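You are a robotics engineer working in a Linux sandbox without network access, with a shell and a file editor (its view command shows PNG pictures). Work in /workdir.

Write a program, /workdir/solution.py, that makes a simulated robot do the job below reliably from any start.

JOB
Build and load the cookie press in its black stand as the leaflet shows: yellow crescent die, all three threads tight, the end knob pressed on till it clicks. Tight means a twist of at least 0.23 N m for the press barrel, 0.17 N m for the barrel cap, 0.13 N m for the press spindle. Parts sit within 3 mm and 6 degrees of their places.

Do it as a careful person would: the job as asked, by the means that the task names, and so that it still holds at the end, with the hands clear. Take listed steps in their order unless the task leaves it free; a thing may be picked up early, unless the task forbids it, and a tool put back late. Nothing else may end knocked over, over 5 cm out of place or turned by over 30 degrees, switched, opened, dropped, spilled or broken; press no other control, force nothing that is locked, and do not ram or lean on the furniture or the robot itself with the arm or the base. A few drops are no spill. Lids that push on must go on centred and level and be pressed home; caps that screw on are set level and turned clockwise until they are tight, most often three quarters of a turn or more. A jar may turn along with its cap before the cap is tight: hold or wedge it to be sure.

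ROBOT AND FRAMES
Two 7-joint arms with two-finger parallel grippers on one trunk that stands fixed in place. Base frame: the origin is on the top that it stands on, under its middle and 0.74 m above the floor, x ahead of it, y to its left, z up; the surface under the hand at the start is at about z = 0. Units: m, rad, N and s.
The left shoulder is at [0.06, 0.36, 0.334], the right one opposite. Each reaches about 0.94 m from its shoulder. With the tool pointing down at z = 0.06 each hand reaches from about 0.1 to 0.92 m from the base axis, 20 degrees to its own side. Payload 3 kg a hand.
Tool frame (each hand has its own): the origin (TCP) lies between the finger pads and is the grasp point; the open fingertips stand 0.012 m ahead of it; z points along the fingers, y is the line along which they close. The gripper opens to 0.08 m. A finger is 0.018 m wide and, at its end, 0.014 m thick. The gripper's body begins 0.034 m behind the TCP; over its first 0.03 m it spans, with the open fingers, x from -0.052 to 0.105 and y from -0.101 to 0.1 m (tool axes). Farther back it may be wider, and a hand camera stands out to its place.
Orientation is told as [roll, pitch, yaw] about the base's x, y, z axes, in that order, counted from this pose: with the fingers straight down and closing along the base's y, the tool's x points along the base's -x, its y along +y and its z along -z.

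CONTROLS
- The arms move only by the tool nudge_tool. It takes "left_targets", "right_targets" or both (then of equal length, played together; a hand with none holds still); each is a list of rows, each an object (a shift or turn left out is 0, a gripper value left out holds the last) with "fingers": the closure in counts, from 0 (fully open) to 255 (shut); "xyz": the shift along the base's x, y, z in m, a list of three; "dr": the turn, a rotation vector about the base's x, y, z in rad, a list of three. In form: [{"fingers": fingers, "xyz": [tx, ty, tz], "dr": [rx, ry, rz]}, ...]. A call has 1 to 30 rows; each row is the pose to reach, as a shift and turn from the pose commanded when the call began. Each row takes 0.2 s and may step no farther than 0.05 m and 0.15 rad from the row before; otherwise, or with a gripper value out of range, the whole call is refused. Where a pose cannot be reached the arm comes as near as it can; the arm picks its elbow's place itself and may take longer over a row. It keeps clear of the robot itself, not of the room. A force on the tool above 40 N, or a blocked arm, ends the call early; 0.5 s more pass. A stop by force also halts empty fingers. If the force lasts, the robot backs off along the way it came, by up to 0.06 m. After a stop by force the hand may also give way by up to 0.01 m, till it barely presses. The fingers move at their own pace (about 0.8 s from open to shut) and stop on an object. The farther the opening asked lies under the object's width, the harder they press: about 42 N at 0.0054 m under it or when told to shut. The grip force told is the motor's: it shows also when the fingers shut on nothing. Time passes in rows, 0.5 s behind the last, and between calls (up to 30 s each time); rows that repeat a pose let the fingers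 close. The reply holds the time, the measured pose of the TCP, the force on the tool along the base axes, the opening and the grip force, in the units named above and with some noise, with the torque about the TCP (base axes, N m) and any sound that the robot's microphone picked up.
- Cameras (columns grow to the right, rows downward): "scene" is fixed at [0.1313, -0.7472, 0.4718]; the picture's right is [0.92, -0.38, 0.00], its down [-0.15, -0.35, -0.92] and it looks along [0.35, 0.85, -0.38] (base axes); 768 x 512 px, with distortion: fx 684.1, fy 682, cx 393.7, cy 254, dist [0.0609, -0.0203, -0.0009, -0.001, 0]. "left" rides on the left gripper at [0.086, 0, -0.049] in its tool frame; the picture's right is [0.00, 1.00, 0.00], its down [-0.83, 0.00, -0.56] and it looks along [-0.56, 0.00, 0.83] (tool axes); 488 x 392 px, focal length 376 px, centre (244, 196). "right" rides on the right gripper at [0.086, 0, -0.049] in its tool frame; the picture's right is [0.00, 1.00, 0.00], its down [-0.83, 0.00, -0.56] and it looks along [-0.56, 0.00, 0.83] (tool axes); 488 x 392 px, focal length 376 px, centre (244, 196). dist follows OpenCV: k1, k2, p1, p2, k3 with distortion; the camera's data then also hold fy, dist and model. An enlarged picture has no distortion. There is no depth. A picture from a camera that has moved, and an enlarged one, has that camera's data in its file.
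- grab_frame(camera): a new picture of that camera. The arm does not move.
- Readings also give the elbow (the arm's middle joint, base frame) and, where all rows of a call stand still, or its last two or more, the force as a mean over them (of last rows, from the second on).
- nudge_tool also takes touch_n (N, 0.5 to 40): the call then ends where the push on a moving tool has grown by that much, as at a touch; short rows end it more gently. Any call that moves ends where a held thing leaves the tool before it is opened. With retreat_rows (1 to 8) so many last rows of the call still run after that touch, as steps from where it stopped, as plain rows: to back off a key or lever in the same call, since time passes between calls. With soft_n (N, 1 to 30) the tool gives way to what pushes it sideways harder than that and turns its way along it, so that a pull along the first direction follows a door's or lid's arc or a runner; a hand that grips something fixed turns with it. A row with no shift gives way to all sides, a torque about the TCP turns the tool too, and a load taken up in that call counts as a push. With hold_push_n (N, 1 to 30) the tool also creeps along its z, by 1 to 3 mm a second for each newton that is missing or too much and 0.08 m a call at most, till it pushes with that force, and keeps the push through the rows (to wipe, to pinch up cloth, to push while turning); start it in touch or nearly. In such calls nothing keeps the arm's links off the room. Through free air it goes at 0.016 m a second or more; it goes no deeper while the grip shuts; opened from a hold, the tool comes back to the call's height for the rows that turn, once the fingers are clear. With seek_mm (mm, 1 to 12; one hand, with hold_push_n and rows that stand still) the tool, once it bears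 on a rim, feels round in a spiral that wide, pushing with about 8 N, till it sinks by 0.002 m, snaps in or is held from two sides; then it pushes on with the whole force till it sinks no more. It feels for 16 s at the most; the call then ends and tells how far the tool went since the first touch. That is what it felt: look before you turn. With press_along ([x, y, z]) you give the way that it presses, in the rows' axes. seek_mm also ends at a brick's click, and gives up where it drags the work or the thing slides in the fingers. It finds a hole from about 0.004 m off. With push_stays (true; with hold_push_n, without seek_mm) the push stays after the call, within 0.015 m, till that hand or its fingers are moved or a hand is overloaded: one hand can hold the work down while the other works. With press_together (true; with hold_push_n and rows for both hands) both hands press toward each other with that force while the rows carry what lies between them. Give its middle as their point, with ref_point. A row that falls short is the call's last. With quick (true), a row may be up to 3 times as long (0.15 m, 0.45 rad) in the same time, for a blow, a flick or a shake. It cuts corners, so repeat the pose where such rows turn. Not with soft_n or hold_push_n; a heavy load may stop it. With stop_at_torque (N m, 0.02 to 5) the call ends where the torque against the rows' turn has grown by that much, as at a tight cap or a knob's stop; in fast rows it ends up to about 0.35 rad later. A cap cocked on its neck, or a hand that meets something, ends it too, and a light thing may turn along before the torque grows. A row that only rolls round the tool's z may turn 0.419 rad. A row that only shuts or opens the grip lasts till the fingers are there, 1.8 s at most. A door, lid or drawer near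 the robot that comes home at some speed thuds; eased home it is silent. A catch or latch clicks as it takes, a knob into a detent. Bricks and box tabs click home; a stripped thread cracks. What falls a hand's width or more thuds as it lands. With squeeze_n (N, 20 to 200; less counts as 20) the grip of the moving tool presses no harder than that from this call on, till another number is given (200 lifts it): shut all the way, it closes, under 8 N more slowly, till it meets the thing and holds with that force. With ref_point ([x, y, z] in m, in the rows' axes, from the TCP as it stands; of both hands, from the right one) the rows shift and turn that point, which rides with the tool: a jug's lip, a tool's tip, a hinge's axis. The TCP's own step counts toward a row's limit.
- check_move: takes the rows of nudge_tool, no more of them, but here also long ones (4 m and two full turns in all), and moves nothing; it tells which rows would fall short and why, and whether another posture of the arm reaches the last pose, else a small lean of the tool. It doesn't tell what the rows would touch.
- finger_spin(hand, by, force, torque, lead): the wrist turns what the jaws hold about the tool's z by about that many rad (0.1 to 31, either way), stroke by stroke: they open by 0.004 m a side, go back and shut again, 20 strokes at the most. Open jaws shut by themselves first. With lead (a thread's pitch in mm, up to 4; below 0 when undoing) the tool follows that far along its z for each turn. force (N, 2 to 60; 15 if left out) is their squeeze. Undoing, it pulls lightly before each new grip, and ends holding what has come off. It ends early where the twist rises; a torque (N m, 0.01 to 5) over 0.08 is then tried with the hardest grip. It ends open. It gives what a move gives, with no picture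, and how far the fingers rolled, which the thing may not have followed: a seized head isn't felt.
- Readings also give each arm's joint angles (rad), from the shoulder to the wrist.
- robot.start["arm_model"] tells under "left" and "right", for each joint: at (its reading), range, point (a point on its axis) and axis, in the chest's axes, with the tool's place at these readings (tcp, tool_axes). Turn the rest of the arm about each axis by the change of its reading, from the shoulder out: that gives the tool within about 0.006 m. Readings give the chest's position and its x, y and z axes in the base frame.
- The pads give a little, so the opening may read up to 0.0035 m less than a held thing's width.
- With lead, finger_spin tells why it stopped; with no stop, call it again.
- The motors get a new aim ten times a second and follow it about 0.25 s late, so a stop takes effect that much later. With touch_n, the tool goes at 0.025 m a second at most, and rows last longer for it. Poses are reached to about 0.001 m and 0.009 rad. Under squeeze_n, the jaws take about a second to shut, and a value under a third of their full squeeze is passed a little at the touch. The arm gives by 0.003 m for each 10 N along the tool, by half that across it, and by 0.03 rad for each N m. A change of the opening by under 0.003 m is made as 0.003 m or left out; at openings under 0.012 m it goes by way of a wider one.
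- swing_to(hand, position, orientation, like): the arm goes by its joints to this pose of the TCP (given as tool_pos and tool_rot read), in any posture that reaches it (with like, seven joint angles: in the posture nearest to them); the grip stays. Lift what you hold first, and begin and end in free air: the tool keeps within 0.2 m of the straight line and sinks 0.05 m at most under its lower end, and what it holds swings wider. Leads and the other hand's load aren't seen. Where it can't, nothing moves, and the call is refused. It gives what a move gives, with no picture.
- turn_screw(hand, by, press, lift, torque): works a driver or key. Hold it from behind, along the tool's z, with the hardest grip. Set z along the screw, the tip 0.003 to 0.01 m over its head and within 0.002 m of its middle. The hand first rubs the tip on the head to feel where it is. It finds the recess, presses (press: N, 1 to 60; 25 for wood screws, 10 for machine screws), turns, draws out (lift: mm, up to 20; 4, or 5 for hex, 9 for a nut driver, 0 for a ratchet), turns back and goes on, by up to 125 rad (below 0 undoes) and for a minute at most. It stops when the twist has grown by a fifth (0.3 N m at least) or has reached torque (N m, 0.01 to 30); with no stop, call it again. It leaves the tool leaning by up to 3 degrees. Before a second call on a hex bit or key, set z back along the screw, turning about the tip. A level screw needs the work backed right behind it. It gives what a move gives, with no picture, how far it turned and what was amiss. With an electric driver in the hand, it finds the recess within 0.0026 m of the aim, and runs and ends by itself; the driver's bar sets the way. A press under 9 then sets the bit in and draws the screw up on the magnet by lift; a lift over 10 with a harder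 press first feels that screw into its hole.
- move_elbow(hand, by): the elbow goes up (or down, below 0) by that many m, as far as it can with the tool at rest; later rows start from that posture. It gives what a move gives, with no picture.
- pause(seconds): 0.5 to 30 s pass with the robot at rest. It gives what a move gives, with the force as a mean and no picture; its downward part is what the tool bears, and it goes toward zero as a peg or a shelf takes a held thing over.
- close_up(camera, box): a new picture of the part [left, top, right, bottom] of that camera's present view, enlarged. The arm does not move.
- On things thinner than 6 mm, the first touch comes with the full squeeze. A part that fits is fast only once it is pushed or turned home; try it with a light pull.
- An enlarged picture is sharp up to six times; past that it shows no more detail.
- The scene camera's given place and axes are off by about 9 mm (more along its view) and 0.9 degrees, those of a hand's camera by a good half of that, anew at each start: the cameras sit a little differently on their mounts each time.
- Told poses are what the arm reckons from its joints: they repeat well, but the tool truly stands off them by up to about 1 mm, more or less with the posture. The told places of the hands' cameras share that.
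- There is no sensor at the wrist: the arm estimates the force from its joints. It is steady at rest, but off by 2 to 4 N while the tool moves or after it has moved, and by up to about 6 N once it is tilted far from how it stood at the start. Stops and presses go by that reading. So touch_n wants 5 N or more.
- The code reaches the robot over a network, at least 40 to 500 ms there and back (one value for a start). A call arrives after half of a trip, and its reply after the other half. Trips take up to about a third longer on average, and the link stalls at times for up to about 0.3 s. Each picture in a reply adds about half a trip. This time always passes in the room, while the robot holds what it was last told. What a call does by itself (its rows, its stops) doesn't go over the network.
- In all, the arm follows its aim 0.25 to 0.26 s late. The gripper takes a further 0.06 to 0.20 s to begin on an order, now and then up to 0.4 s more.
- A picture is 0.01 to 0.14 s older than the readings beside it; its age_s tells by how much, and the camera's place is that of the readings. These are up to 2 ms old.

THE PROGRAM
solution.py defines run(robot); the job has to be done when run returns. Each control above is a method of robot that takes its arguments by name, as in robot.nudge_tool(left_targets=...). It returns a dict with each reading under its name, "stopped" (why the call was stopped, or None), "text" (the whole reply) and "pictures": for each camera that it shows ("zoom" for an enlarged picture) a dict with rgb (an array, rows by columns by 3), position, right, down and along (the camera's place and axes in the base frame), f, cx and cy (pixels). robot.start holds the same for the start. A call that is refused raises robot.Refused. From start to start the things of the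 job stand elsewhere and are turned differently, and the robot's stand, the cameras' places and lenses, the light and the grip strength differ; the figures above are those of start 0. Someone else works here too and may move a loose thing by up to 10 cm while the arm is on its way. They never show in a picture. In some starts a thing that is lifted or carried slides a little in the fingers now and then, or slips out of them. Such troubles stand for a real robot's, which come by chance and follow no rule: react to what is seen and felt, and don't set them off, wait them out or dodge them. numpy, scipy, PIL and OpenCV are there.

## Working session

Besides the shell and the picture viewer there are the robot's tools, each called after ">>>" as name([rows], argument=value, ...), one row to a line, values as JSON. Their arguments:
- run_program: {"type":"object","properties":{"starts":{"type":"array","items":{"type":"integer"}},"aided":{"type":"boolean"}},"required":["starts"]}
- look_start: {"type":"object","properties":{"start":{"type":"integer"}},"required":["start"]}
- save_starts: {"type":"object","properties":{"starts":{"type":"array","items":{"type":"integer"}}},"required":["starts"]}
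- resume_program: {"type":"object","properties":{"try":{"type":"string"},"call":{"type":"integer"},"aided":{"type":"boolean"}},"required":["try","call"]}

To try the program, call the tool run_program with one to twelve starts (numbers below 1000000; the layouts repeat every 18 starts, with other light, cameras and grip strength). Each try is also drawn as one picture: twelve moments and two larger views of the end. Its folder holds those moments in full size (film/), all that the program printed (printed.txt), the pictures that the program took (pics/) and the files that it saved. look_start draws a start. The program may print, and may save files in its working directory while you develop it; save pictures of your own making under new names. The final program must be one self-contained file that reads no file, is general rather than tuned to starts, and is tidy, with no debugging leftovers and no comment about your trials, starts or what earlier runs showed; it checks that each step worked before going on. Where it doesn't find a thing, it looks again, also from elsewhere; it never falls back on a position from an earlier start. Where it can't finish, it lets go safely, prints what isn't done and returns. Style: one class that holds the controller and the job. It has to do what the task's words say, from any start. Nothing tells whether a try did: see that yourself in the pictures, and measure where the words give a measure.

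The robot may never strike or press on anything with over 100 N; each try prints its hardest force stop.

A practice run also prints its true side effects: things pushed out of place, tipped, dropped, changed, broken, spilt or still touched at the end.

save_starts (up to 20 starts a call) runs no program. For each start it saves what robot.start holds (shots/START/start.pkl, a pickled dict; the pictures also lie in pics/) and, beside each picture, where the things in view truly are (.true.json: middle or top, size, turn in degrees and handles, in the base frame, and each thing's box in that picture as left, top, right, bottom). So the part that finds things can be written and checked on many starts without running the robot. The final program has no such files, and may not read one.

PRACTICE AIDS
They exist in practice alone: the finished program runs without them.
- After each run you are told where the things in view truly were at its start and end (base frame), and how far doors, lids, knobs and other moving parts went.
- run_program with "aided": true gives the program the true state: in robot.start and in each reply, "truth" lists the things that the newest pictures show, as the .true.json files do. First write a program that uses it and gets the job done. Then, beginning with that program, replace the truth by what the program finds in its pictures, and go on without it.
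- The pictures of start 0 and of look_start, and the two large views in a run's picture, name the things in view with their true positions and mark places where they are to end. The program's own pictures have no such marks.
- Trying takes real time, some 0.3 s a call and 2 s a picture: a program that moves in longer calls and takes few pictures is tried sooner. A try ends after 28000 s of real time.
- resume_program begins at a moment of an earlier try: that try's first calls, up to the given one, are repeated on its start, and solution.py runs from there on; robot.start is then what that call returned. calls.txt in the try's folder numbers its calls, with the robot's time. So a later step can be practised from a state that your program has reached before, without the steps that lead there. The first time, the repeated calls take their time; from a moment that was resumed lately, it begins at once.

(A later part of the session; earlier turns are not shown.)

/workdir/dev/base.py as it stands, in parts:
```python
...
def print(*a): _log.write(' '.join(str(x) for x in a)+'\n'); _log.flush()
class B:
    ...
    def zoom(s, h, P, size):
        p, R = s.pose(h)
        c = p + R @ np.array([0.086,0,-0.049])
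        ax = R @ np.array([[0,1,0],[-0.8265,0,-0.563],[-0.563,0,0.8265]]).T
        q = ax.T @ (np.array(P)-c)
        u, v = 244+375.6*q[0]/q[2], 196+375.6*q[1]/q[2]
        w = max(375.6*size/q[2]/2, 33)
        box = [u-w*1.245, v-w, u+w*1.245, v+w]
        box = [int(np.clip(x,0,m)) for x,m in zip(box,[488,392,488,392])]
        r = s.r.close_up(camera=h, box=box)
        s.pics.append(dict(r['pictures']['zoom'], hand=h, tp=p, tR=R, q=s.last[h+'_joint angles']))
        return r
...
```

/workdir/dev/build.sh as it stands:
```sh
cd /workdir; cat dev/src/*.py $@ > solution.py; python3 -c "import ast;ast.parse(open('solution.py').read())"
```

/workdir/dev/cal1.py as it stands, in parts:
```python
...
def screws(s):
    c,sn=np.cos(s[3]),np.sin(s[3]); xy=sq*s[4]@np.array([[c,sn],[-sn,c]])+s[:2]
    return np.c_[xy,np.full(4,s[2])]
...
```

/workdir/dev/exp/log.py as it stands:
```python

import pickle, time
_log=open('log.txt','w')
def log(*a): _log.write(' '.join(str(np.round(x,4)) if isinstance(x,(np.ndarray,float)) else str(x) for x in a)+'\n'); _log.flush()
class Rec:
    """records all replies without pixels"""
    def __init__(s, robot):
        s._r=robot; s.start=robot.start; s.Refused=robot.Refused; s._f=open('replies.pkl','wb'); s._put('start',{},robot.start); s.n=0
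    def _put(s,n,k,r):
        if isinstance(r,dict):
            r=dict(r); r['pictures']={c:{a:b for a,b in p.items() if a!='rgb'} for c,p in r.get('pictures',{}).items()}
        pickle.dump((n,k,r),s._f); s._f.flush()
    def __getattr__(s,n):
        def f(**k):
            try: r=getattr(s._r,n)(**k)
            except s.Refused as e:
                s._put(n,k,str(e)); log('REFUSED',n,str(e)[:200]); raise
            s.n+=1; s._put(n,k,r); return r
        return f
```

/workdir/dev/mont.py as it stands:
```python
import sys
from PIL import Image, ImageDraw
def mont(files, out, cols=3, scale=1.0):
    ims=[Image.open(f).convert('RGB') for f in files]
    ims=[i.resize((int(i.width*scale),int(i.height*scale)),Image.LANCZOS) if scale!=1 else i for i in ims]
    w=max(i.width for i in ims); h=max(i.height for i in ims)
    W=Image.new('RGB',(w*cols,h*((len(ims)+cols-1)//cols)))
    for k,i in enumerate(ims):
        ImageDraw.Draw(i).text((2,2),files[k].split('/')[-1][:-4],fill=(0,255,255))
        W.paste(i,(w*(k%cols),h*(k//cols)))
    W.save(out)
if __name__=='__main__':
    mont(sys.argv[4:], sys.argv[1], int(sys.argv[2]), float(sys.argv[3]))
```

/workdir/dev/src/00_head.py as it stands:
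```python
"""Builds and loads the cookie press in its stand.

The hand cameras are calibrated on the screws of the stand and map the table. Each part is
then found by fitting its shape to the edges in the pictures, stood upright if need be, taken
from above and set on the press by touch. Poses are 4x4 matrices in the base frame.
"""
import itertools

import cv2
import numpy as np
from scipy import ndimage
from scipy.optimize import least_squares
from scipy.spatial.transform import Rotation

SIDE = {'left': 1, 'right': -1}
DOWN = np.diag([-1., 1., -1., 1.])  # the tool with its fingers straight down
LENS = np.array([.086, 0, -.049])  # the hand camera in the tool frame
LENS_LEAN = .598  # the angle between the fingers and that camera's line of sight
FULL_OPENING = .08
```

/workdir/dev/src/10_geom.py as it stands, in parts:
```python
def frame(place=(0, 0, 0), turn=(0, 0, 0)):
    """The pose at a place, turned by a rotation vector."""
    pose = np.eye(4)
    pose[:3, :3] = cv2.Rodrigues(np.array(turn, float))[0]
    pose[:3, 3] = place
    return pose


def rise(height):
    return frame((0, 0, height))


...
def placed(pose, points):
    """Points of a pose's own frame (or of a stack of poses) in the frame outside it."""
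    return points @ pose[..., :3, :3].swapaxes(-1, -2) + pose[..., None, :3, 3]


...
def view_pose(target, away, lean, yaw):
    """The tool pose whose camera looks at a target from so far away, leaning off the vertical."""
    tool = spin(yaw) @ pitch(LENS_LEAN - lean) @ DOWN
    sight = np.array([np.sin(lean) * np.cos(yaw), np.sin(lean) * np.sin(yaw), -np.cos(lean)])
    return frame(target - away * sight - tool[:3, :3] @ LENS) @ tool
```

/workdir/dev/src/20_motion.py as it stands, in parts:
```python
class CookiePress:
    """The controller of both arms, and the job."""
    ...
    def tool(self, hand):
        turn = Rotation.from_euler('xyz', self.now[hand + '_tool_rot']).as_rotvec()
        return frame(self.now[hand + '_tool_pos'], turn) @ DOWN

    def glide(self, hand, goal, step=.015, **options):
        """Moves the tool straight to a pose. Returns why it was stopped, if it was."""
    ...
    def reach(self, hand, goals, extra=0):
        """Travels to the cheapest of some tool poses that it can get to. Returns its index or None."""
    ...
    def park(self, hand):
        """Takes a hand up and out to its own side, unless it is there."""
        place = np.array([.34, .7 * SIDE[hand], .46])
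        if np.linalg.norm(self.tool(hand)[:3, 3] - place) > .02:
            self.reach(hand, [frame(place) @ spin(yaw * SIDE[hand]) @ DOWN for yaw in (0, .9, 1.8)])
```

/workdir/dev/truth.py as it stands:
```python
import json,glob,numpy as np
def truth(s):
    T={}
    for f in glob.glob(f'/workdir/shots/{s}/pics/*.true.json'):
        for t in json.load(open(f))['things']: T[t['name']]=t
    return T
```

View /workdir/m.png

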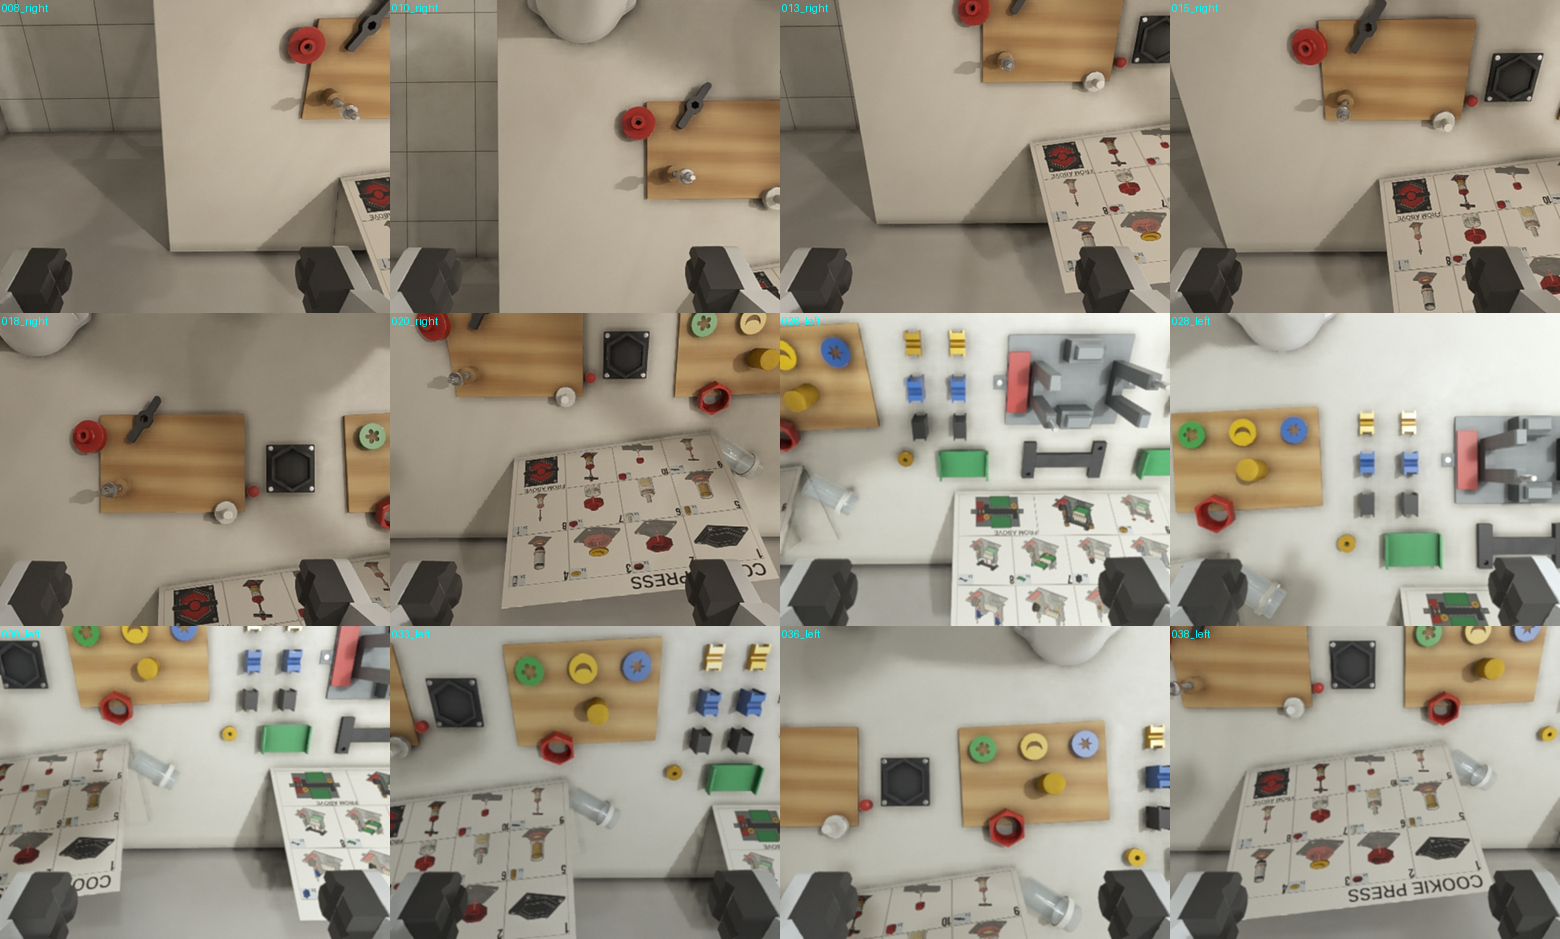

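```bash
cd /workdir; ls -l --time-style=full-iso solution.py runs/015*/{log.txt,film.png,solution.py,calls.txt} runs/015_start5/pics/0{00,08,10,38}*.png | awk '{print $7,$9}'; head -20 runs/015_start5/calls.txt | cut -c1-150
```

```text
00:00:00.000000000 runs/015_start1/calls.txt
00:00:00.000000000 runs/015_start1/film.png
01:45:32.309306944 runs/015_start1/log.txt
01:44:57.642341398 runs/015_start1/solution.py
00:00:00.000000000 runs/015_start10/calls.txt
00:00:00.000000000 runs/015_start10/film.png
01:45:30.131759566 runs/015_start10/log.txt
01:44:57.326358422 runs/015_start10/solution.py
00:00:00.000000000 runs/015_start5/calls.txt
00:00:00.000000000 runs/015_start5/film.png
01:45:35.979759812 runs/015_start5/log.txt
00:00:00.000000000 runs/015_start5/pics/000_left.png
00:00:00.000000000 runs/015_start5/pics/000_right.png
00:00:00.000000000 runs/015_start5/pics/000_scene.png
00:00:00.000000000 runs/015_start5/pics/008_right.png
00:00:00.000000000 runs/015_start5/pics/010_right.png
00:00:00.000000000 runs/015_start5/pics/038_left.png
01:44:57.639366066 runs/015_start5/solution.py
01:44:37.761215148 solution.py
1 1.5 s nudge_tool
2 3.3 s nudge_tool
3 6.0 s swing_to
4 9.3 s swing_to
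5 11.6 s swing_to
6 12.1 s grab_frame
7 14.6 s swing_to
8 15.1 s grab_frame
9 17.0 s swing_to
10 17.4 s grab_frame
11 19.6 s swing_to
12 20.1 s grab_frame
13 22.8 s swing_to
14 23.2 s grab_frame
15 25.1 s swing_to
16 25.5 s grab_frame
17 28.5 s swing_to
18 31.7 s swing_to
19 34.1 s swing_to
20 34.6 s grab_frame
```

```bash
cd /workdir; ls runs/015_start10/pics/*.png | tail -12 | tr '\n' ' '; f=($(ls runs/015_start10/pics/*.png | tail -12)); python3 dev/mont.py m.png 2 1.6 ${f[4]} ${f[7]} ${f[9]} ${f[10]}
```

```text
runs/015_start10/pics/007_right.png runs/015_start10/pics/010_right.png runs/015_start10/pics/012_right.png runs/015_start10/pics/014_right.png runs/015_start10/pics/017_right.png runs/015_start10/pics/019_right.png runs/015_start10/pics/024_left.png runs/015_start10/pics/026_left.png runs/015_start10/pics/029_left.png runs/015_start10/pics/031_left.png runs/015_start10/pics/033_left.png runs/015_start10/pics/036_left.png 
```

View /workdir/m.png

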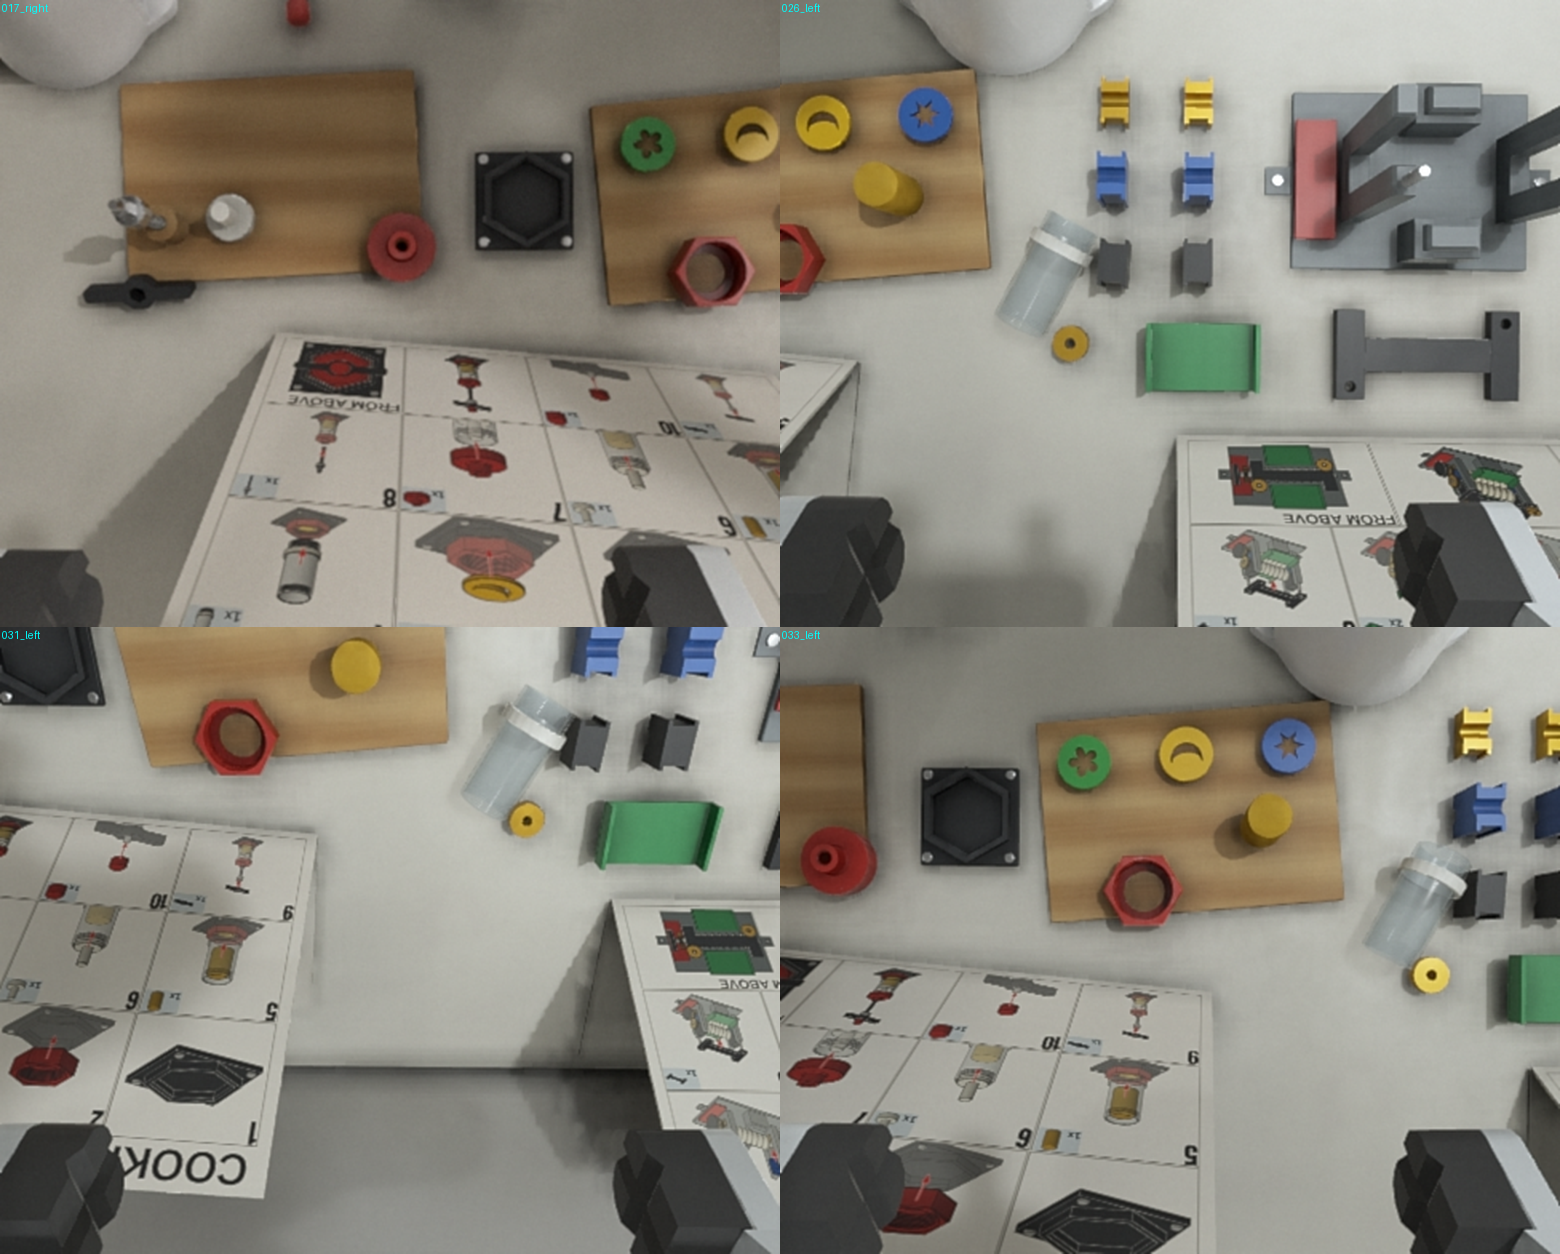

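```bash
cd /workdir; cat > dev/src/30_vision.py <<'E'

    # Pictures

    def picture(self, hand, target=None, size=None):
        """A picture of a hand's camera; with a target, enlarged to so wide a field round it."""
        if target is None:
            shot = self.robot.grab_frame(camera=hand)['pictures'][hand]
        else:
            x, y, depth = (target - placed(self.tool(hand), LENS[None])[0]) @ (self.tool(hand) @ EYE)[:3, :3]
            half = np.minimum(FOCAL * size / depth / 2 * VIEW / VIEW[1], VIEW / 2)
            middle = np.clip(VIEW / 2 + FOCAL * np.array([x, y]) / depth, half, VIEW - half)
            box = [int(round(edge)) for edge in (*(middle - half), *(middle + half))]
            shot = self.robot.close_up(camera=hand, box=box)['pictures']['zoom']
        axes = Rotation.from_matrix(np.c_[shot['right'], shot['down'], shot['along']]).as_rotvec()
        view = {'hand': hand, 'told': frame(shot['position'], axes), 'rgb': np.asarray(shot['rgb']),
                'lens': np.array([[shot['f'], 0, shot['cx'] - .5], [0, shot['f'], shot['cy'] - .5], [0, 0, 1]]),
                'tool': self.tool(hand), 'opening': self.now[hand + '_opening']}
        return view

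    def camera(self, view):
        return view['told'] @ self.mount[view['hand']]

    def project(self, view, points):
        camera = self.camera(view)
        rays = (points - camera[:3, 3]) @ camera[:3, :3] @ view['lens'].T
        return rays[..., :2] / np.maximum(rays[..., 2:], 1e-6)

    def from_above(self, view, image, corner, cell, shape):
        """An image of a view, laid on a level grid (x down, y across) that starts at a corner."""
        camera = self.camera(view)
        onto = view['lens'] @ camera[:3, :3].T @ np.c_[(0, cell, 0), (cell, 0, 0), corner - camera[:3, 3]]
        return cv2.warpPerspective(image, onto, tuple(shape[::-1]), flags=cv2.INTER_LINEAR | cv2.WARP_INVERSE_MAP)

    def find_stand(self, views):
        """Finds the dark square plate with its four bright screws."""
        offsets = np.abs(np.mgrid[-24:25, -24:25]) * .002
        plate = np.float32(offsets.max(0) > .042) + .7 * np.float32(np.hypot(*(offsets - SCREWS[0, 0])) < .004)
        corner, score = np.array([0, -.5, SCREWS[0, 2]]), 0
        for view in views:
            grey = self.from_above(view, cv2.cvtColor(view['rgb'], cv2.COLOR_RGB2GRAY), corner, .002, (300, 500))
            match = cv2.matchTemplate(np.float32(grey), np.float32(plate), cv2.TM_CCOEFF_NORMED)
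            score = score + cv2.GaussianBlur(np.maximum(match - .5, 0), (0, 0), 3)
        self.score = score
        return np.array([*(corner[:2] + .002 * (np.array(np.unravel_index(score.argmax(), score.shape)) + 24)), 0])

    def screw_heads(self, view, stand):
        """The screws of the stand that a view shows, as pairs of their number and their pixel."""
        cell, corner = .0003, stand + (-.075, -.075, SCREWS[0, 2])
        grey = self.from_above(view, np.float32(view['rgb']).mean(2), corner, cell, (500, 500))
        dark = cv2.blur(np.float32(grey < .4 * np.percentile(grey, 90)) * (grey > 0), (290, 290),
                        borderType=cv2.BORDER_CONSTANT)
        middle = np.array(np.unravel_index(dark.argmax(), dark.shape))
        plate = np.median(grey[middle[0] - 100:middle[0] + 100, middle[1] - 100:middle[1] + 100])
        heads = []
        for number, screw in enumerate(SCREWS):
            low = np.int32(middle + screw[:2] / cell) - 30
            patch = cv2.GaussianBlur(grey[low[0]:low[0] + 61, low[1]:low[1] + 61], (0, 0), 1)
            labels, _ = ndimage.label(patch > .65 * plate + .35 * np.percentile(patch[22:39, 22:39], 60))
            head = ndimage.binary_fill_holes(labels == labels[30, 30])
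            if labels[30, 30] and .003 < np.sqrt(head.sum() / np.pi) * cell < .0048:
                place = corner + np.r_[(low + np.array(ndimage.center_of_mass(head))) * cell, 0]
                heads.append((number, self.project(view, place)))
        return heads
E
python3 - <<'E'
import re
p='/workdir/dev/src/00_head.py'
s=open(p).read()
s=s.replace("FULL_OPENING = .08\n","""EYE = np.array([[0, -np.cos(LENS_LEAN), -np.sin(LENS_LEAN), 0], [1, 0, 0, 0],
                [0, -np.sin(LENS_LEAN), np.cos(LENS_LEAN), 0], [0, 0, 0, 1]])  # its axes
VIEW, FOCAL = np.array([488, 392]), 376  # its picture's size and focal length in pixels
FULL_OPENING = .08
SCREWS = np.array([(x, y, .0075) for x in (.035, -.035) for y in (.035, -.035)])  # on the stand
""")
open(p,'w').write(s)
E
cat > dev/off.py <<'E'
"""offline access to recorded runs"""
import sys,glob,pickle,json,os,numpy as np,cv2
from PIL import Image
sys.path.insert(0,'/workdir/dev')
from truth import truth
def code(*extra):
    src=''.join(open(f).read() for f in sorted(glob.glob('/workdir/dev/src/*.py'))+list(extra))
    open('/tmp/sol_%d.py'%os.getpid(),'w').write(src)
    ns={'__name__':'sol'}; exec(compile(src,'/tmp/sol_%d.py'%os.getpid(),'exec'),ns); return ns
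globals().update({k:v for k,v in code().items() if not k.startswith('__')})
def replies(d):
    f=open(d+'/replies.pkl','rb'); out=[]
    while True:
        try: out.append(pickle.load(f))
        except EOFError: break
    return out
class Refused(Exception): pass
class Fake:
    Refused=Refused
def load(d):
    """-> controller, views (each with 'call', 'truth', 'zoom')"""
    R=replies(d); r=Fake(); r.start=R[0][2]; s=CookiePress(r); views=[]
    files=iter(sorted(f for f in glob.glob(d+'/pics/*.png') if '/000_' not in f))
    for i,(n,k,rep) in enumerate(R[1:]):
        if isinstance(rep,str): continue
        if n in('grab_frame','close_up'):
            f=next(files); c=k['camera']; key=c if n=='grab_frame' else 'zoom'
            if c=='scene': continue
            shot=dict(rep['pictures'][key],rgb=np.array(Image.open(f).convert('RGB')))
            r.grab_frame=lambda camera:{'pictures':{c:shot}}
            v=s.picture(c); v.update(call=i+1,file=f,zoom=n=='close_up',truth={t['name']:t for t in rep.get('truth',[])},now=s.now); views.append(v)
        elif 'left_tool_pos' in rep: s.now=rep
    return s,views
def save(ims,cols,scale=1,out='/workdir/m.png'):
    ims=[np.repeat(i[...,None],3,2) if i.ndim==2 else i for i in ims]
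    ims=[cv2.resize(np.uint8(np.clip(i,0,255)),None,fx=scale,fy=scale,interpolation=cv2.INTER_AREA if scale<1 else cv2.INTER_LINEAR) for i in ims]
    h=max(i.shape[0] for i in ims); w=max(i.shape[1] for i in ims)
    W=np.zeros((h*((len(ims)+cols-1)//cols),w*cols,3),np.uint8)
    for k,i in enumerate(ims): W[h*(k//cols):h*(k//cols)+i.shape[0],w*(k%cols):w*(k%cols)+i.shape[1]]=i
    Image.fromarray(W).save(out)
np.set_printoptions(precision=4,suppress=True,linewidth=160)
E
cat > /tmp/t.py <<'E'
import sys; sys.path.insert(0,'/workdir/dev')
from off import *
for d in sorted(glob.glob('runs/015*')):
    s,V=load(d); st=s.find_stand(V); sc=s.score.copy(); i,j=np.unravel_index(sc.argmax(),sc.shape); m=sc.max(); sc[max(i-20,0):i+20,j-20:j+20]=0
    print(d,st,m,sc.max(), np.abs((V[0]['tool']@EYE)[:3,:3]-V[0]['told'][:3,:3]).max())
P=pickle.load(open('runs/004_start2/cal.pkl','rb'))
for p in P:
    s.robot.grab_frame=lambda camera:{'pictures':{camera:p}}
    v=s.picture(p['hand']); print([k for k,_ in s.screw_heads(v,np.array([.335,.075,0]))],end='')
E
python3 /tmp/t.py
```

```text
runs/015_start1 [ 0.334 -0.026  0.   ] 0.43272114 0.07233807 0.004267369507995845
runs/015_start10 [0.228 0.028 0.   ] 0.2089591 0.060121436 0.00217811229610287
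runs/015_start5 [0.328 0.076 0.   ] 0.6846033 0.06231472 0.005806401427663685
[0, 1, 2, 3][0, 1, 2, 3][1, 3][0, 1, 3][0, 1, 2, 3][0, 1, 2, 3][2, 3][3][0, 1, 2, 3][0, 1, 2, 3][][0, 1, 2, 3][0, 1, 3][1, 2, 3][0, 1, 2, 3][0, 1, 2, 3][][2, 3][1, 3][0, 1, 2, 3][0, 1, 3][]
```

```bash
cd /workdir; cat > /tmp/t.py <<'E'
import sys; sys.path.insert(0,'/workdir/dev')
from off import *
s,V=load('runs/015_start1')
P=pickle.load(open('runs/004_start2/cal.pkl','rb')); ims=[]
for k in (0,2,3,6,7,10,16,17,18,21):
    p=P[k]; s.robot.grab_frame=lambda camera:{'pictures':{camera:p}}
    v=s.picture(p['hand']); ims.append(s.from_above(v,v['rgb'],np.array([.26,0,.0075]),.0003,(500,500))*1.5)
save(ims,5,.6)
E
python3 /tmp/t.py
```

```text
(no output)
```

View /workdir/m.png

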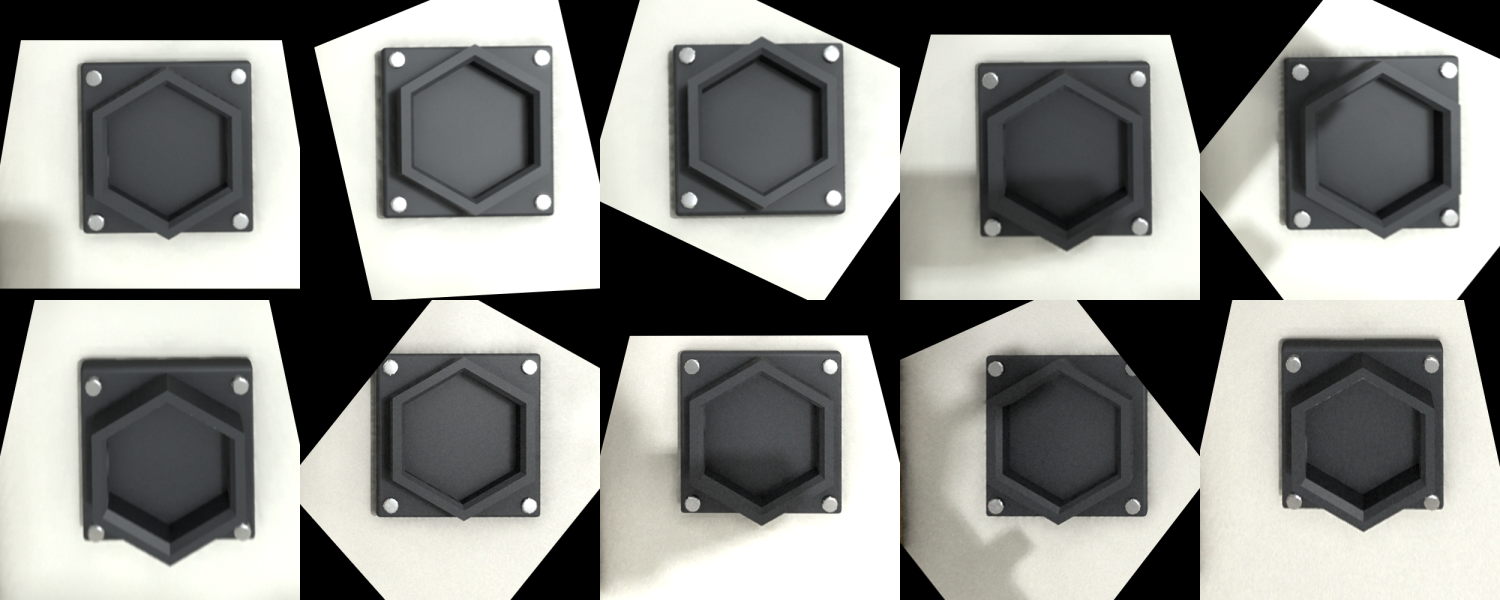

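```bash
cd /workdir; python3 - <<'E'
p='/workdir/dev/src/30_vision.py'
s=open(p).read()
i=s.index("    def find_stand")
s=s[:i]+'''    def match_stand(self, view, corner, cell, shape, half):
        """A view's brightness on a grid, and how well the stand's plate with its screws fits at each place."""
        offsets = np.abs(np.mgrid[-half:half + 1, -half:half + 1]) * cell
        plate = np.float32(offsets.max(0) > .042) + .7 * np.float32(np.hypot(*(offsets - SCREWS[0, 0])) < .004)
        grey = self.from_above(view, np.float32(view['rgb']).mean(2), corner, cell, shape)
        return grey, np.pad(cv2.matchTemplate(grey, plate, cv2.TM_CCOEFF_NORMED), half)

    def find_stand(self, views):
        corner = np.array([0, -.5, SCREWS[0, 2]])
        score = sum(np.maximum(self.match_stand(view, corner, .002, (300, 500), 24)[1] - .5, 0) for view in views)
        return np.r_[corner[:2] + .002 * np.array(ndimage.maximum_position(cv2.GaussianBlur(score, (0, 0), 3))), 0]

    def screw_heads(self, view, stand):
        """The screws of the stand that a view shows, as pairs of their number and their pixel."""
        cell, corner = .0003, stand + (-.069, -.069, SCREWS[0, 2])
        grey, score = self.match_stand(view, corner, cell, (460, 460), 132)
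        middle = np.array(ndimage.maximum_position(score))
        heads = []
        for number, screw in enumerate(SCREWS if score.max() > .4 else []):
            centre = middle + screw[:2] / cell
            patch = cv2.GaussianBlur(cv2.getRectSubPix(grey, (51, 51), centre[::-1].tolist()), (0, 0), 1)
            level = .65 * np.percentile(patch, 25) + .35 * np.median(patch[19:32, 19:32])
            labels, _ = ndimage.label(patch > level)
            head = ndimage.binary_fill_holes(labels == labels[25, 25])
            if labels[25, 25] and .0033 < np.sqrt(head.sum() / np.pi) * cell < .0046:
                place = corner + np.r_[(centre - 25 + ndimage.center_of_mass(head)) * cell, 0]
                heads.append((number, self.project(view, place)))
        return heads

    def fit_mount(self, hand, views, stand):
        """Fits a camera's place on its hand, and the stand's pose, to the screws in some views."""
        sightings = [(view, *head) for view in views for head in self.screw_heads(view, stand)]

        def misses(values):
            self.mount[hand] = frame(values[:3], values[3:6])
            screws = placed(frame((*values[6:8], 0), (0, 0, values[8])), SCREWS)
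            off = [(self.project(view, screws[number]) - pixel) / view['lens'][0, 0]
                   * np.linalg.norm(view['told'][:3, 3] - stand) for view, number, pixel in sightings]
            return np.r_[np.ravel(off), .02 * values[:3], .005 * values[3:6]] * 1000

        fit = least_squares(misses, np.r_[np.zeros(6), stand[:2], 0], loss='soft_l1', f_scale=.2, x_scale=.001)
        good = np.hypot(*misses(fit.x)[:-6].reshape(-1, 2).T) < .7
        self.fit = fit
        return frame((*fit.x[6:8], 0), (0, 0, fit.x[8])) if good.sum() >= 16 else None
'''
open(p,'w').write(s)
E
cat > /tmp/t.py <<'E'
import sys; sys.path.insert(0,'/workdir/dev')
from off import *
for d in sorted(glob.glob('runs/015*')):
    s,V=load(d); print(s.find_stand(V))
P=pickle.load(open('runs/004_start2/cal.pkl','rb')); V=[]
for p in P:
    s.robot.grab_frame=lambda camera:{'pictures':{camera:p}}
    v=s.picture(p['hand']); V.append(v); print([k for k,_ in s.screw_heads(v,np.array([.335,.075,0]))],end='')
print()
for h in SIDE:
    W=[v for v in V if v['hand']==h]
    for sel in (range(11),range(6),[0,2,4,6,7,8]):
        s.mount[h]=np.eye(4); T=s.fit_mount(h,[W[i] for i in sel],np.array([.335,.075,0])); print(h,T is not None,s.fit.x*1e3,s.fit.fun.std())
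E
python3 /tmp/t.py
```

```text
[ 0.334 -0.026  0.   ]
[0.228 0.028 0.   ]
[0.328 0.076 0.   ]
[0, 1, 2, 3][0, 1, 2, 3][0, 1, 2, 3][0, 1, 2, 3][0, 1, 2, 3][0, 1, 2, 3][2][2, 3][0, 1, 2, 3][0, 1, 2, 3][2, 3][0, 1, 2, 3][0, 1, 3][0, 1, 2, 3][0, 1, 2, 3][0, 1, 2, 3][0, 1, 2, 3][2, 3][0, 1, 3][0, 1, 2, 3][0, 1, 3][2, 3]
left True [  1.0018   1.7508  -1.2836   0.0306  -6.4988  -4.8101 329.6097  80.5394   2.5123] 0.10731526826031827
left True [  1.8643   0.5788  -1.3494  -4.2842 -13.8207   9.504  329.7104  80.6274 -13.78  ] 0.10407750848329063
left True [  0.9097   1.5987  -1.2224  -0.194   -5.7052  -5.5296 329.5074  80.5884   3.4855] 0.07348444872611243
right True [  0.7934  -6.3209   4.6627  -0.0745 -16.3225   8.0467 329.5222  80.4802  -1.4243] 0.18977811735018238
right True [  1.2032  -6.7064   4.9555  -1.0903 -19.2688  13.3325 329.5976  80.5077  -7.6371] 0.16871712147035364
right True [  1.0532  -6.2885   4.6701   0.116  -17.6539   9.8018 329.4938  80.5505  -3.8194] 0.1296568666708789
```

```bash
cd /workdir; cat > dev/exp/collect.py <<'E'

SURVEY = [('right',x,y,z,l) for x,y,z,l in ((.36,-.4,.58,0),(.24,-.32,.52,0),(.18,-.24,.5,.5),(.36,-.16,.58,0),(.24,-.08,.52,0),(.28,0,.6,.45))] + \
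         [('left',x,y,z,l) for x,y,z,l in ((.36,.56,.58,0),(.28,.48,.6,.45),(.24,.4,.52,0),(.36,.32,.58,0),(.18,.24,.5,.5),(.24,.16,.52,0))]
def run(robot):
    robot=Rec(robot); s=CookiePress(robot); TR={}
    s.fixtures += [([(0,.36,.075,0)], frame((.06,.36*k,0))) for k in (1,-1)]
    base=list(s.fixtures)
    s.fixtures = base+[([(0,.27,(.3,1),4)], frame((.72,0,0))), ([(0,.12,(.4,1),4)], frame((.5,0,0)))]
    for h in SIDE:
        T=s.tool(h); s.glide(h, rise(.4-T[2,3])@T, step=.04)
    V=[]
    s.park('left')
    for hand in ('right','left'):
        for h,x,y,z,lean in SURVEY:
            if h!=hand: continue
            k=s.reach(h,[view_pose(np.array([x,y,z]),0,lean,0)])
            V.append(s.picture(h))
            for t in robot.last.get('truth',[]): TR[t['name']]=t
        if hand=='right': s.park(hand)
    st=s.find_stand(V); log('stand',st)
    s.fixtures = base+[([(0,.27,(.3,1),4)], frame((st[0]+.5,0,0))), ([(0,.12,(.4,1),4)], frame((.5,0,0))), ([(0,2,(.3,2),4)], frame((st[0]+.72,0,0)))]
    coarse=list(s.fixtures)
    L=TR['cookie press leaflet']; LF=frame((*L['centre'][:2],0),(0,0,np.radians(L['yaw']+90)))
    fine=base+[([(0,z,((.0965+.1-z*.577+.03)/2,.215),4)], LF@frame(((.0965-.1+z*.577-.03)/2,0,0))) for z in (.05,.1,.15,.2,.27)]+[([(0,.07,(.4,1),4)], frame((.5,0,0))), coarse[-1],
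          ([(0,.17,(.3,.3),4)], frame((.5,st[1]+.78,0))),([(0,.27,(.1,.3),4)], frame((st[0]+.33,st[1]+.76,0)))]+[([(0,.12,.03,0)],frame((*TR[n]['centre'][:2],0))) for n in ('press spindle','press barrel')]
    for h in ('left','right'):
        s.fixtures=coarse; C=[]
        for lean,yaw,away in ((.4,0,.42),(.55,0,.26),(0,0,.28),(.45,1.4,.27),(.45,-1.4,.27),(.15,2.6,.3),(0,1.2,.38)):
            k=s.reach(h,[view_pose(st,away,lean,y) for y in ([yaw,-yaw] if abs(yaw)!=1.4 else [yaw,yaw*.7])])
            if k is None: log('no calib view',h,lean,yaw); continue
            C.append(s.picture(h,st,.14))
        T=s.fit_mount(h,C,st); log(h,T is not None,s.fit.x*1e3,s.fit.fun.std(),len(s.fit.fun))
        s.fixtures=fine
        for n in ['nose ring','crescent die','press barrel','dough log'] if h=='left' else ['press piston','barrel cap','press spindle','cross handle','end knob']:
            if n not in TR: log('unseen',n); continue
            c=np.array(TR[n]['centre']); size=max(TR[n]['size'])+.05; used=[]
            for away,leans in ((.22,(.6,.45,.75)),(.2,(.6,.45,.75)),(.24,(.1,))):
                opts=[(l,y) for l in leans for y in np.arange(-3,3.1,.5) if l<.2 or all(abs((y-u+np.pi)%(2*np.pi)-np.pi)>1.3 for u in used)]
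                k=s.reach(h,[view_pose(c,away,l,y) for l,y in opts])
                if k is None: log('no view',n); continue
                used.append(opts[k][1]); s.picture(h,c,size); log('VIEW',n,robot.n,opts[k],s.now['clock'])
        s.park(h)
E
python3 - <<'E'
p='/workdir/dev/exp/log.py'
s=open(p).read()
s=s.replace("s.n+=1; s._put","s.n+=1; s.last=r; s._put")
open(p,'w').write(s)
E
bash dev/build.sh dev/exp/log.py dev/exp/collect.py; (sleep 75; ps aux --sort=-rss | head -20 | cut -c1-200; free -m) > /tmp/ps.txt 2>&1 &
```

```text
(no output)
```

>>> run_program(starts=[0,1,3,5,7,10], aided=true)

```text
start 0: the program crashed; ended at 31 s after 29 calls; force stops 0; side effects: none; picture: runs/016_start0/film.png
truly, at the start (base frame, m): nose ring middle [0.386, 0.198, 0.017], turned -91.0 degrees; crescent die middle [0.236, 0.268, 0.018], turned -80.0 degrees; dough log middle [0.337, 0.276, 0.034], turned -172.0 degrees; press piston middle [0.286, 0.015, 0.024], turned -31.0 degrees; cross handle middle [0.224, -0.14, 0.012], turned -108.0 degrees; press barrel middle [0.327, 0.362, 0.033], turned -59.0 degrees; barrel cap middle [0.362, -0.007, 0.023], turned 114.0 degrees; press spindle middle [0.36, -0.21, 0.063], turned -90.0 degrees; end knob middle [0.415, -0.22, 0.012], turned -83.0 degrees; cookie press leaflet middle [0.574, 0.05, 0.133], turned -81.0 degrees; thumb nut middle [0.46, 0.47, 0.008], turned -90.0 degrees; upper bearing block middle [0.393, 0.505, 0.019], turned -90.0 degrees; dough chute middle [0.47, 0.58, 0.017], turned -90.0 degrees
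truly, at the end (base frame, m): nose ring middle [0.386, 0.198, 0.017], turned -91.0 degrees; crescent die middle [0.236, 0.268, 0.018], turned -80.0 degrees; dough log middle [0.337, 0.276, 0.034], turned -172.0 degrees; press piston middle [0.286, 0.015, 0.024], turned -31.0 degrees; cross handle middle [0.224, -0.14, 0.012], turned -108.0 degrees; press barrel middle [0.327, 0.362, 0.033], turned -59.0 degrees; barrel cap middle [0.362, -0.007, 0.023], turned 114.0 degrees; press spindle middle [0.36, -0.21, 0.063], turned -90.0 degrees; end knob middle [0.415, -0.22, 0.012], turned -83.0 degrees; flower die middle [0.251, 0.184, 0.018], turned -80.0 degrees; die board middle [0.281, 0.276, 0.008], turned -80.0 degrees
Traceback (most recent call last):
  File "solution.py", line 425, in run
    L=TR['cookie press leaflet']; LF=frame((*L['centre'][:2],0),(0,0,np.radians(L['yaw']+90)))
      ~~^^^^^^^^^^^^^^^^^^^^^^^^
KeyError: 'cookie press leaflet'

start 1: the program crashed; ended at 41 s after 29 calls; force stops 0; side effects: none; picture: runs/016_start1/film.png
truly, at the start (base frame, m): nose ring middle [0.37, 0.082, 0.018], turned -31.0 degrees; crescent die middle [0.245, 0.173, 0.018], turned -92.0 degrees; dough log middle [0.343, 0.176, 0.034], turned -114.0 degrees; press piston middle [0.222, -0.125, 0.025], turned 129.0 degrees; cross handle middle [0.266, -0.263, 0.015], turned -151.0 degrees; press barrel middle [0.38, 0.365, 0.025], turned -135.0 degrees; barrel cap middle [0.38, -0.113, 0.023], turned -38.0 degrees; press spindle middle [0.36, -0.31, 0.063], turned -90.0 degrees; end knob middle [0.453, -0.227, 0.009], turned -61.0 degrees; cookie press leaflet middle [0.582, -0.031, 0.133], turned -96.0 degrees; spindle board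 middle [0.32, -0.225, 0.019], turned -90.0 degrees; thumb nut middle [0.46, 0.37, 0.008], turned -90.0 degrees; die board middle [0.29, 0.172, 0.008], turned -92.0 degrees; flower die middle [0.242, 0.088, 0.018], turned -92.0 degrees; upper bearing block middle [0.393, 0.405, 0.019], turned -90.0 degrees; star die middle [0.248, 0.258, 0.018], turned -92.0 degrees
truly, at the end (base frame, m): nose ring middle [0.37, 0.082, 0.018], turned -31.0 degrees; crescent die middle [0.245, 0.173, 0.018], turned -92.0 degrees; dough log middle [0.343, 0.176, 0.034], turned -114.0 degrees; press piston middle [0.222, -0.125, 0.025], turned 129.0 degrees; cross handle middle [0.266, -0.263, 0.015], turned -151.0 degrees; press barrel middle [0.38, 0.365, 0.025], turned -135.0 degrees; barrel cap middle [0.38, -0.113, 0.023], turned -38.0 degrees; press spindle middle [0.36, -0.31, 0.063], turned -90.0 degrees; end knob middle [0.453, -0.227, 0.009], turned -61.0 degrees; flower die middle [0.242, 0.088, 0.018], turned -92.0 degrees; star die middle [0.248, 0.258, 0.018], turned -92.0 degrees; die board middle [0.29, 0.172, 0.008], turned -92.0 degrees
Traceback (most recent call last):
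  File "solution.py", line 425, in run
    L=TR['cookie press leaflet']; LF=frame((*L['centre'][:2],0),(0,0,np.radians(L['yaw']+90)))
      ~~^^^^^^^^^^^^^^^^^^^^^^^^
KeyError: 'cookie press leaflet'

start 3: the program ran to its end; ended at 161 s after 102 calls; force stops 0; side effects: none; picture: runs/016_start3/film.png
truly, at the start (base frame, m): nose ring middle [0.344, 0.008, 0.01], turned 130.0 degrees; crescent die middle [0.185, 0.13, 0.018], turned -94.0 degrees; dough log middle [0.31, 0.143, 0.034], turned 176.0 degrees; press piston middle [0.255, -0.417, 0.024], turned -9.0 degrees; cross handle middle [0.281, -0.156, 0.015], turned 149.0 degrees; press barrel middle [0.275, 0.209, 0.056], turned -94.0 degrees; barrel cap middle [0.171, -0.182, 0.02], turned -85.0 degrees; press spindle middle [0.31, -0.36, 0.063], turned -90.0 degrees; end knob middle [0.365, -0.184, 0.012], turned -173.0 degrees; cookie press leaflet middle [0.523, 0.025, 0.133], turned -84.0 degrees; spindle board middle [0.27, -0.275, 0.019], turned -90.0 degrees
truly, at the end (base frame, m): nose ring middle [0.344, 0.008, 0.01], turned 130.0 degrees; crescent die middle [0.185, 0.13, 0.018], turned -94.0 degrees; dough log middle [0.31, 0.143, 0.034], turned 176.0 degrees; press piston middle [0.255, -0.417, 0.024], turned -9.0 degrees; cross handle middle [0.281, -0.156, 0.015], turned 149.0 degrees; press barrel middle [0.275, 0.209, 0.056], turned -94.0 degrees; barrel cap middle [0.171, -0.182, 0.02], turned -85.0 degrees; press spindle middle [0.31, -0.36, 0.063], turned -90.0 degrees; end knob middle [0.365, -0.184, 0.012], turned -173.0 degrees

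start 5: the program crashed; ended at 46 s after 29 calls; force stops 0; side effects: none; picture: runs/016_start5/film.png
truly, at the start (base frame, m): nose ring middle [0.407, 0.252, 0.018], turned 94.0 degrees; crescent die middle [0.273, 0.298, 0.018], turned -88.0 degrees; dough log middle [0.335, 0.321, 0.034], turned -92.0 degrees; press piston middle [0.404, -0.034, 0.028], turned 12.0 degrees; cross handle middle [0.245, -0.171, 0.015], turned 146.0 degrees; press barrel middle [0.532, 0.319, 0.025], turned 155.0 degrees; barrel cap middle [0.274, -0.266, 0.02], turned -123.0 degrees; press spindle middle [0.36, -0.21, 0.063], turned -90.0 degrees; end knob middle [0.369, 0.014, 0.009], turned 150.0 degrees; cookie press leaflet middle [0.601, 0.072, 0.133], turned -82.0 degrees; thumb nut middle [0.46, 0.47, 0.008], turned -90.0 degrees; upper bearing block middle [0.393, 0.505, 0.019], turned -90.0 degrees; die board middle [0.318, 0.3, 0.008], turned -88.0 degrees; spindle board middle [0.32, -0.125, 0.019], turned -90.0 degrees; star die middle [0.269, 0.383, 0.018], turned -88.0 degrees; middle bearing block middle [0.325, 0.505, 0.021], turned -90.0 degrees
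truly, at the end (base frame, m): nose ring middle [0.407, 0.252, 0.018], turned 94.0 degrees; crescent die middle [0.273, 0.298, 0.018], turned -88.0 degrees; dough log middle [0.335, 0.321, 0.034], turned -92.0 degrees; press piston middle [0.404, -0.034, 0.028], turned 12.0 degrees; cross handle middle [0.245, -0.171, 0.015], turned 146.0 degrees; press barrel middle [0.532, 0.319, 0.025], turned 155.0 degrees; barrel cap middle [0.274, -0.266, 0.02], turned -123.0 degrees; press spindle middle [0.36, -0.21, 0.063], turned -90.0 degrees; end knob middle [0.369, 0.014, 0.009], turned 150.0 degrees; flower die middle [0.276, 0.213, 0.018], turned -88.0 degrees
Traceback (most recent call last):
  File "solution.py", line 425, in run
    L=TR['cookie press leaflet']; LF=frame((*L['centre'][:2],0),(0,0,np.radians(L['yaw']+90)))
      ~~^^^^^^^^^^^^^^^^^^^^^^^^
KeyError: 'cookie press leaflet'

start 7: the program crashed; ended at 32 s after 29 calls; force stops 0; side effects: none; picture: runs/016_start7/film.png
truly, at the start (base frame, m): nose ring middle [0.373, 0.123, 0.018], turned -27.0 degrees; crescent die middle [0.268, 0.217, 0.018], turned -98.0 degrees; dough log middle [0.443, 0.201, 0.017], turned 82.0 degrees; press piston middle [0.303, -0.085, 0.024], turned 95.0 degrees; cross handle middle [0.244, -0.268, 0.015], turned 64.0 degrees; press barrel middle [0.365, 0.289, 0.056], turned -98.0 degrees; barrel cap middle [0.401, -0.15, 0.023], turned 58.0 degrees; press spindle middle [0.36, -0.31, 0.063], turned -90.0 degrees; end knob middle [0.219, -0.167, 0.009], turned -179.0 degrees; cookie press leaflet middle [0.598, 0.065, 0.133], turned -84.0 degrees; spindle board middle [0.32, -0.225, 0.019], turned -90.0 degrees; thumb nut middle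 [0.46, 0.37, 0.008], turned -90.0 degrees; die board middle [0.313, 0.211, 0.008], turned -98.0 degrees; upper bearing block middle [0.393, 0.405, 0.019], turned -90.0 degrees; dough chute middle [0.47, 0.48, 0.017], turned -90.0 degrees
truly, at the end (base frame, m): nose ring middle [0.373, 0.123, 0.018], turned -27.0 degrees; crescent die middle [0.268, 0.217, 0.018], turned -98.0 degrees; dough log middle [0.443, 0.201, 0.017], turned 82.0 degrees; press piston middle [0.303, -0.085, 0.024], turned 95.0 degrees; cross handle middle [0.244, -0.268, 0.015], turned 64.0 degrees; press barrel middle [0.365, 0.289, 0.056], turned -98.0 degrees; barrel cap middle [0.401, -0.15, 0.023], turned 58.0 degrees; press spindle middle [0.36, -0.31, 0.063], turned -90.0 degrees; end knob middle [0.219, -0.167, 0.009], turned -179.0 degrees; flower die middle [0.256, 0.133, 0.018], turned -98.0 degrees; die board middle [0.313, 0.211, 0.008], turned -98.0 degrees; star die middle [0.281, 0.301, 0.018], turned -98.0 degrees
Traceback (most recent call last):
  File "solution.py", line 425, in run
    L=TR['cookie press leaflet']; LF=frame((*L['centre'][:2],0),(0,0,np.radians(L['yaw']+90)))
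      ~~^^^^^^^^^^^^^^^^^^^^^^^^
KeyError: 'cookie press leaflet'

start 10: the program ran to its end; ended at 154 s after 95 calls; force stops 0; side effects: none; picture: runs/016_start10/film.png
truly, at the start (base frame, m): nose ring middle [0.293, 0.18, 0.018], turned -179.0 degrees; crescent die middle [0.179, 0.214, 0.018], turned -85.0 degrees; dough log middle [0.238, 0.277, 0.034], turned 112.0 degrees; press piston middle [0.245, -0.217, 0.028], turned 119.0 degrees; cross handle middle [0.305, -0.293, 0.012], turned 92.0 degrees; press barrel middle [0.303, 0.402, 0.025], turned 65.0 degrees; barrel cap middle [0.271, -0.075, 0.023], turned 110.0 degrees; press spindle middle [0.252, -0.268, 0.063], turned -87.0 degrees; end knob middle [0.073, -0.161, 0.01], turned 88.0 degrees; cookie press leaflet middle [0.454, 0.02, 0.133], turned -95.0 degrees; die board middle [0.224, 0.218, 0.008], turned -85.0 degrees; thumb nut middle [0.36, 0.42, 0.008], turned -90.0 degrees; flower die middle [0.187, 0.129, 0.018], turned -85.0 degrees; star die middle [0.172, 0.298, 0.018], turned -85.0 degrees; upper bearing block middle [0.294, 0.457, 0.019], turned -94.0 degrees; middle bearing block middle [0.225, 0.455, 0.021], turned -90.0 degrees
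truly, at the end (base frame, m): nose ring middle [0.293, 0.18, 0.018], turned -179.0 degrees; crescent die middle [0.179, 0.214, 0.018], turned -85.0 degrees; dough log middle [0.238, 0.277, 0.034], turned 112.0 degrees; press piston middle [0.245, -0.217, 0.028], turned 119.0 degrees; cross handle middle [0.305, -0.293, 0.012], turned 92.0 degrees; press barrel middle [0.303, 0.402, 0.025], turned 65.0 degrees; barrel cap middle [0.271, -0.075, 0.023], turned 110.0 degrees; press spindle middle [0.252, -0.268, 0.063], turned -87.0 degrees; end knob middle [0.073, -0.161, 0.01], turned 88.0 degrees; dough roller leaflet middle [0.534, 0.72, 0.133], turned -90.0 degrees
```

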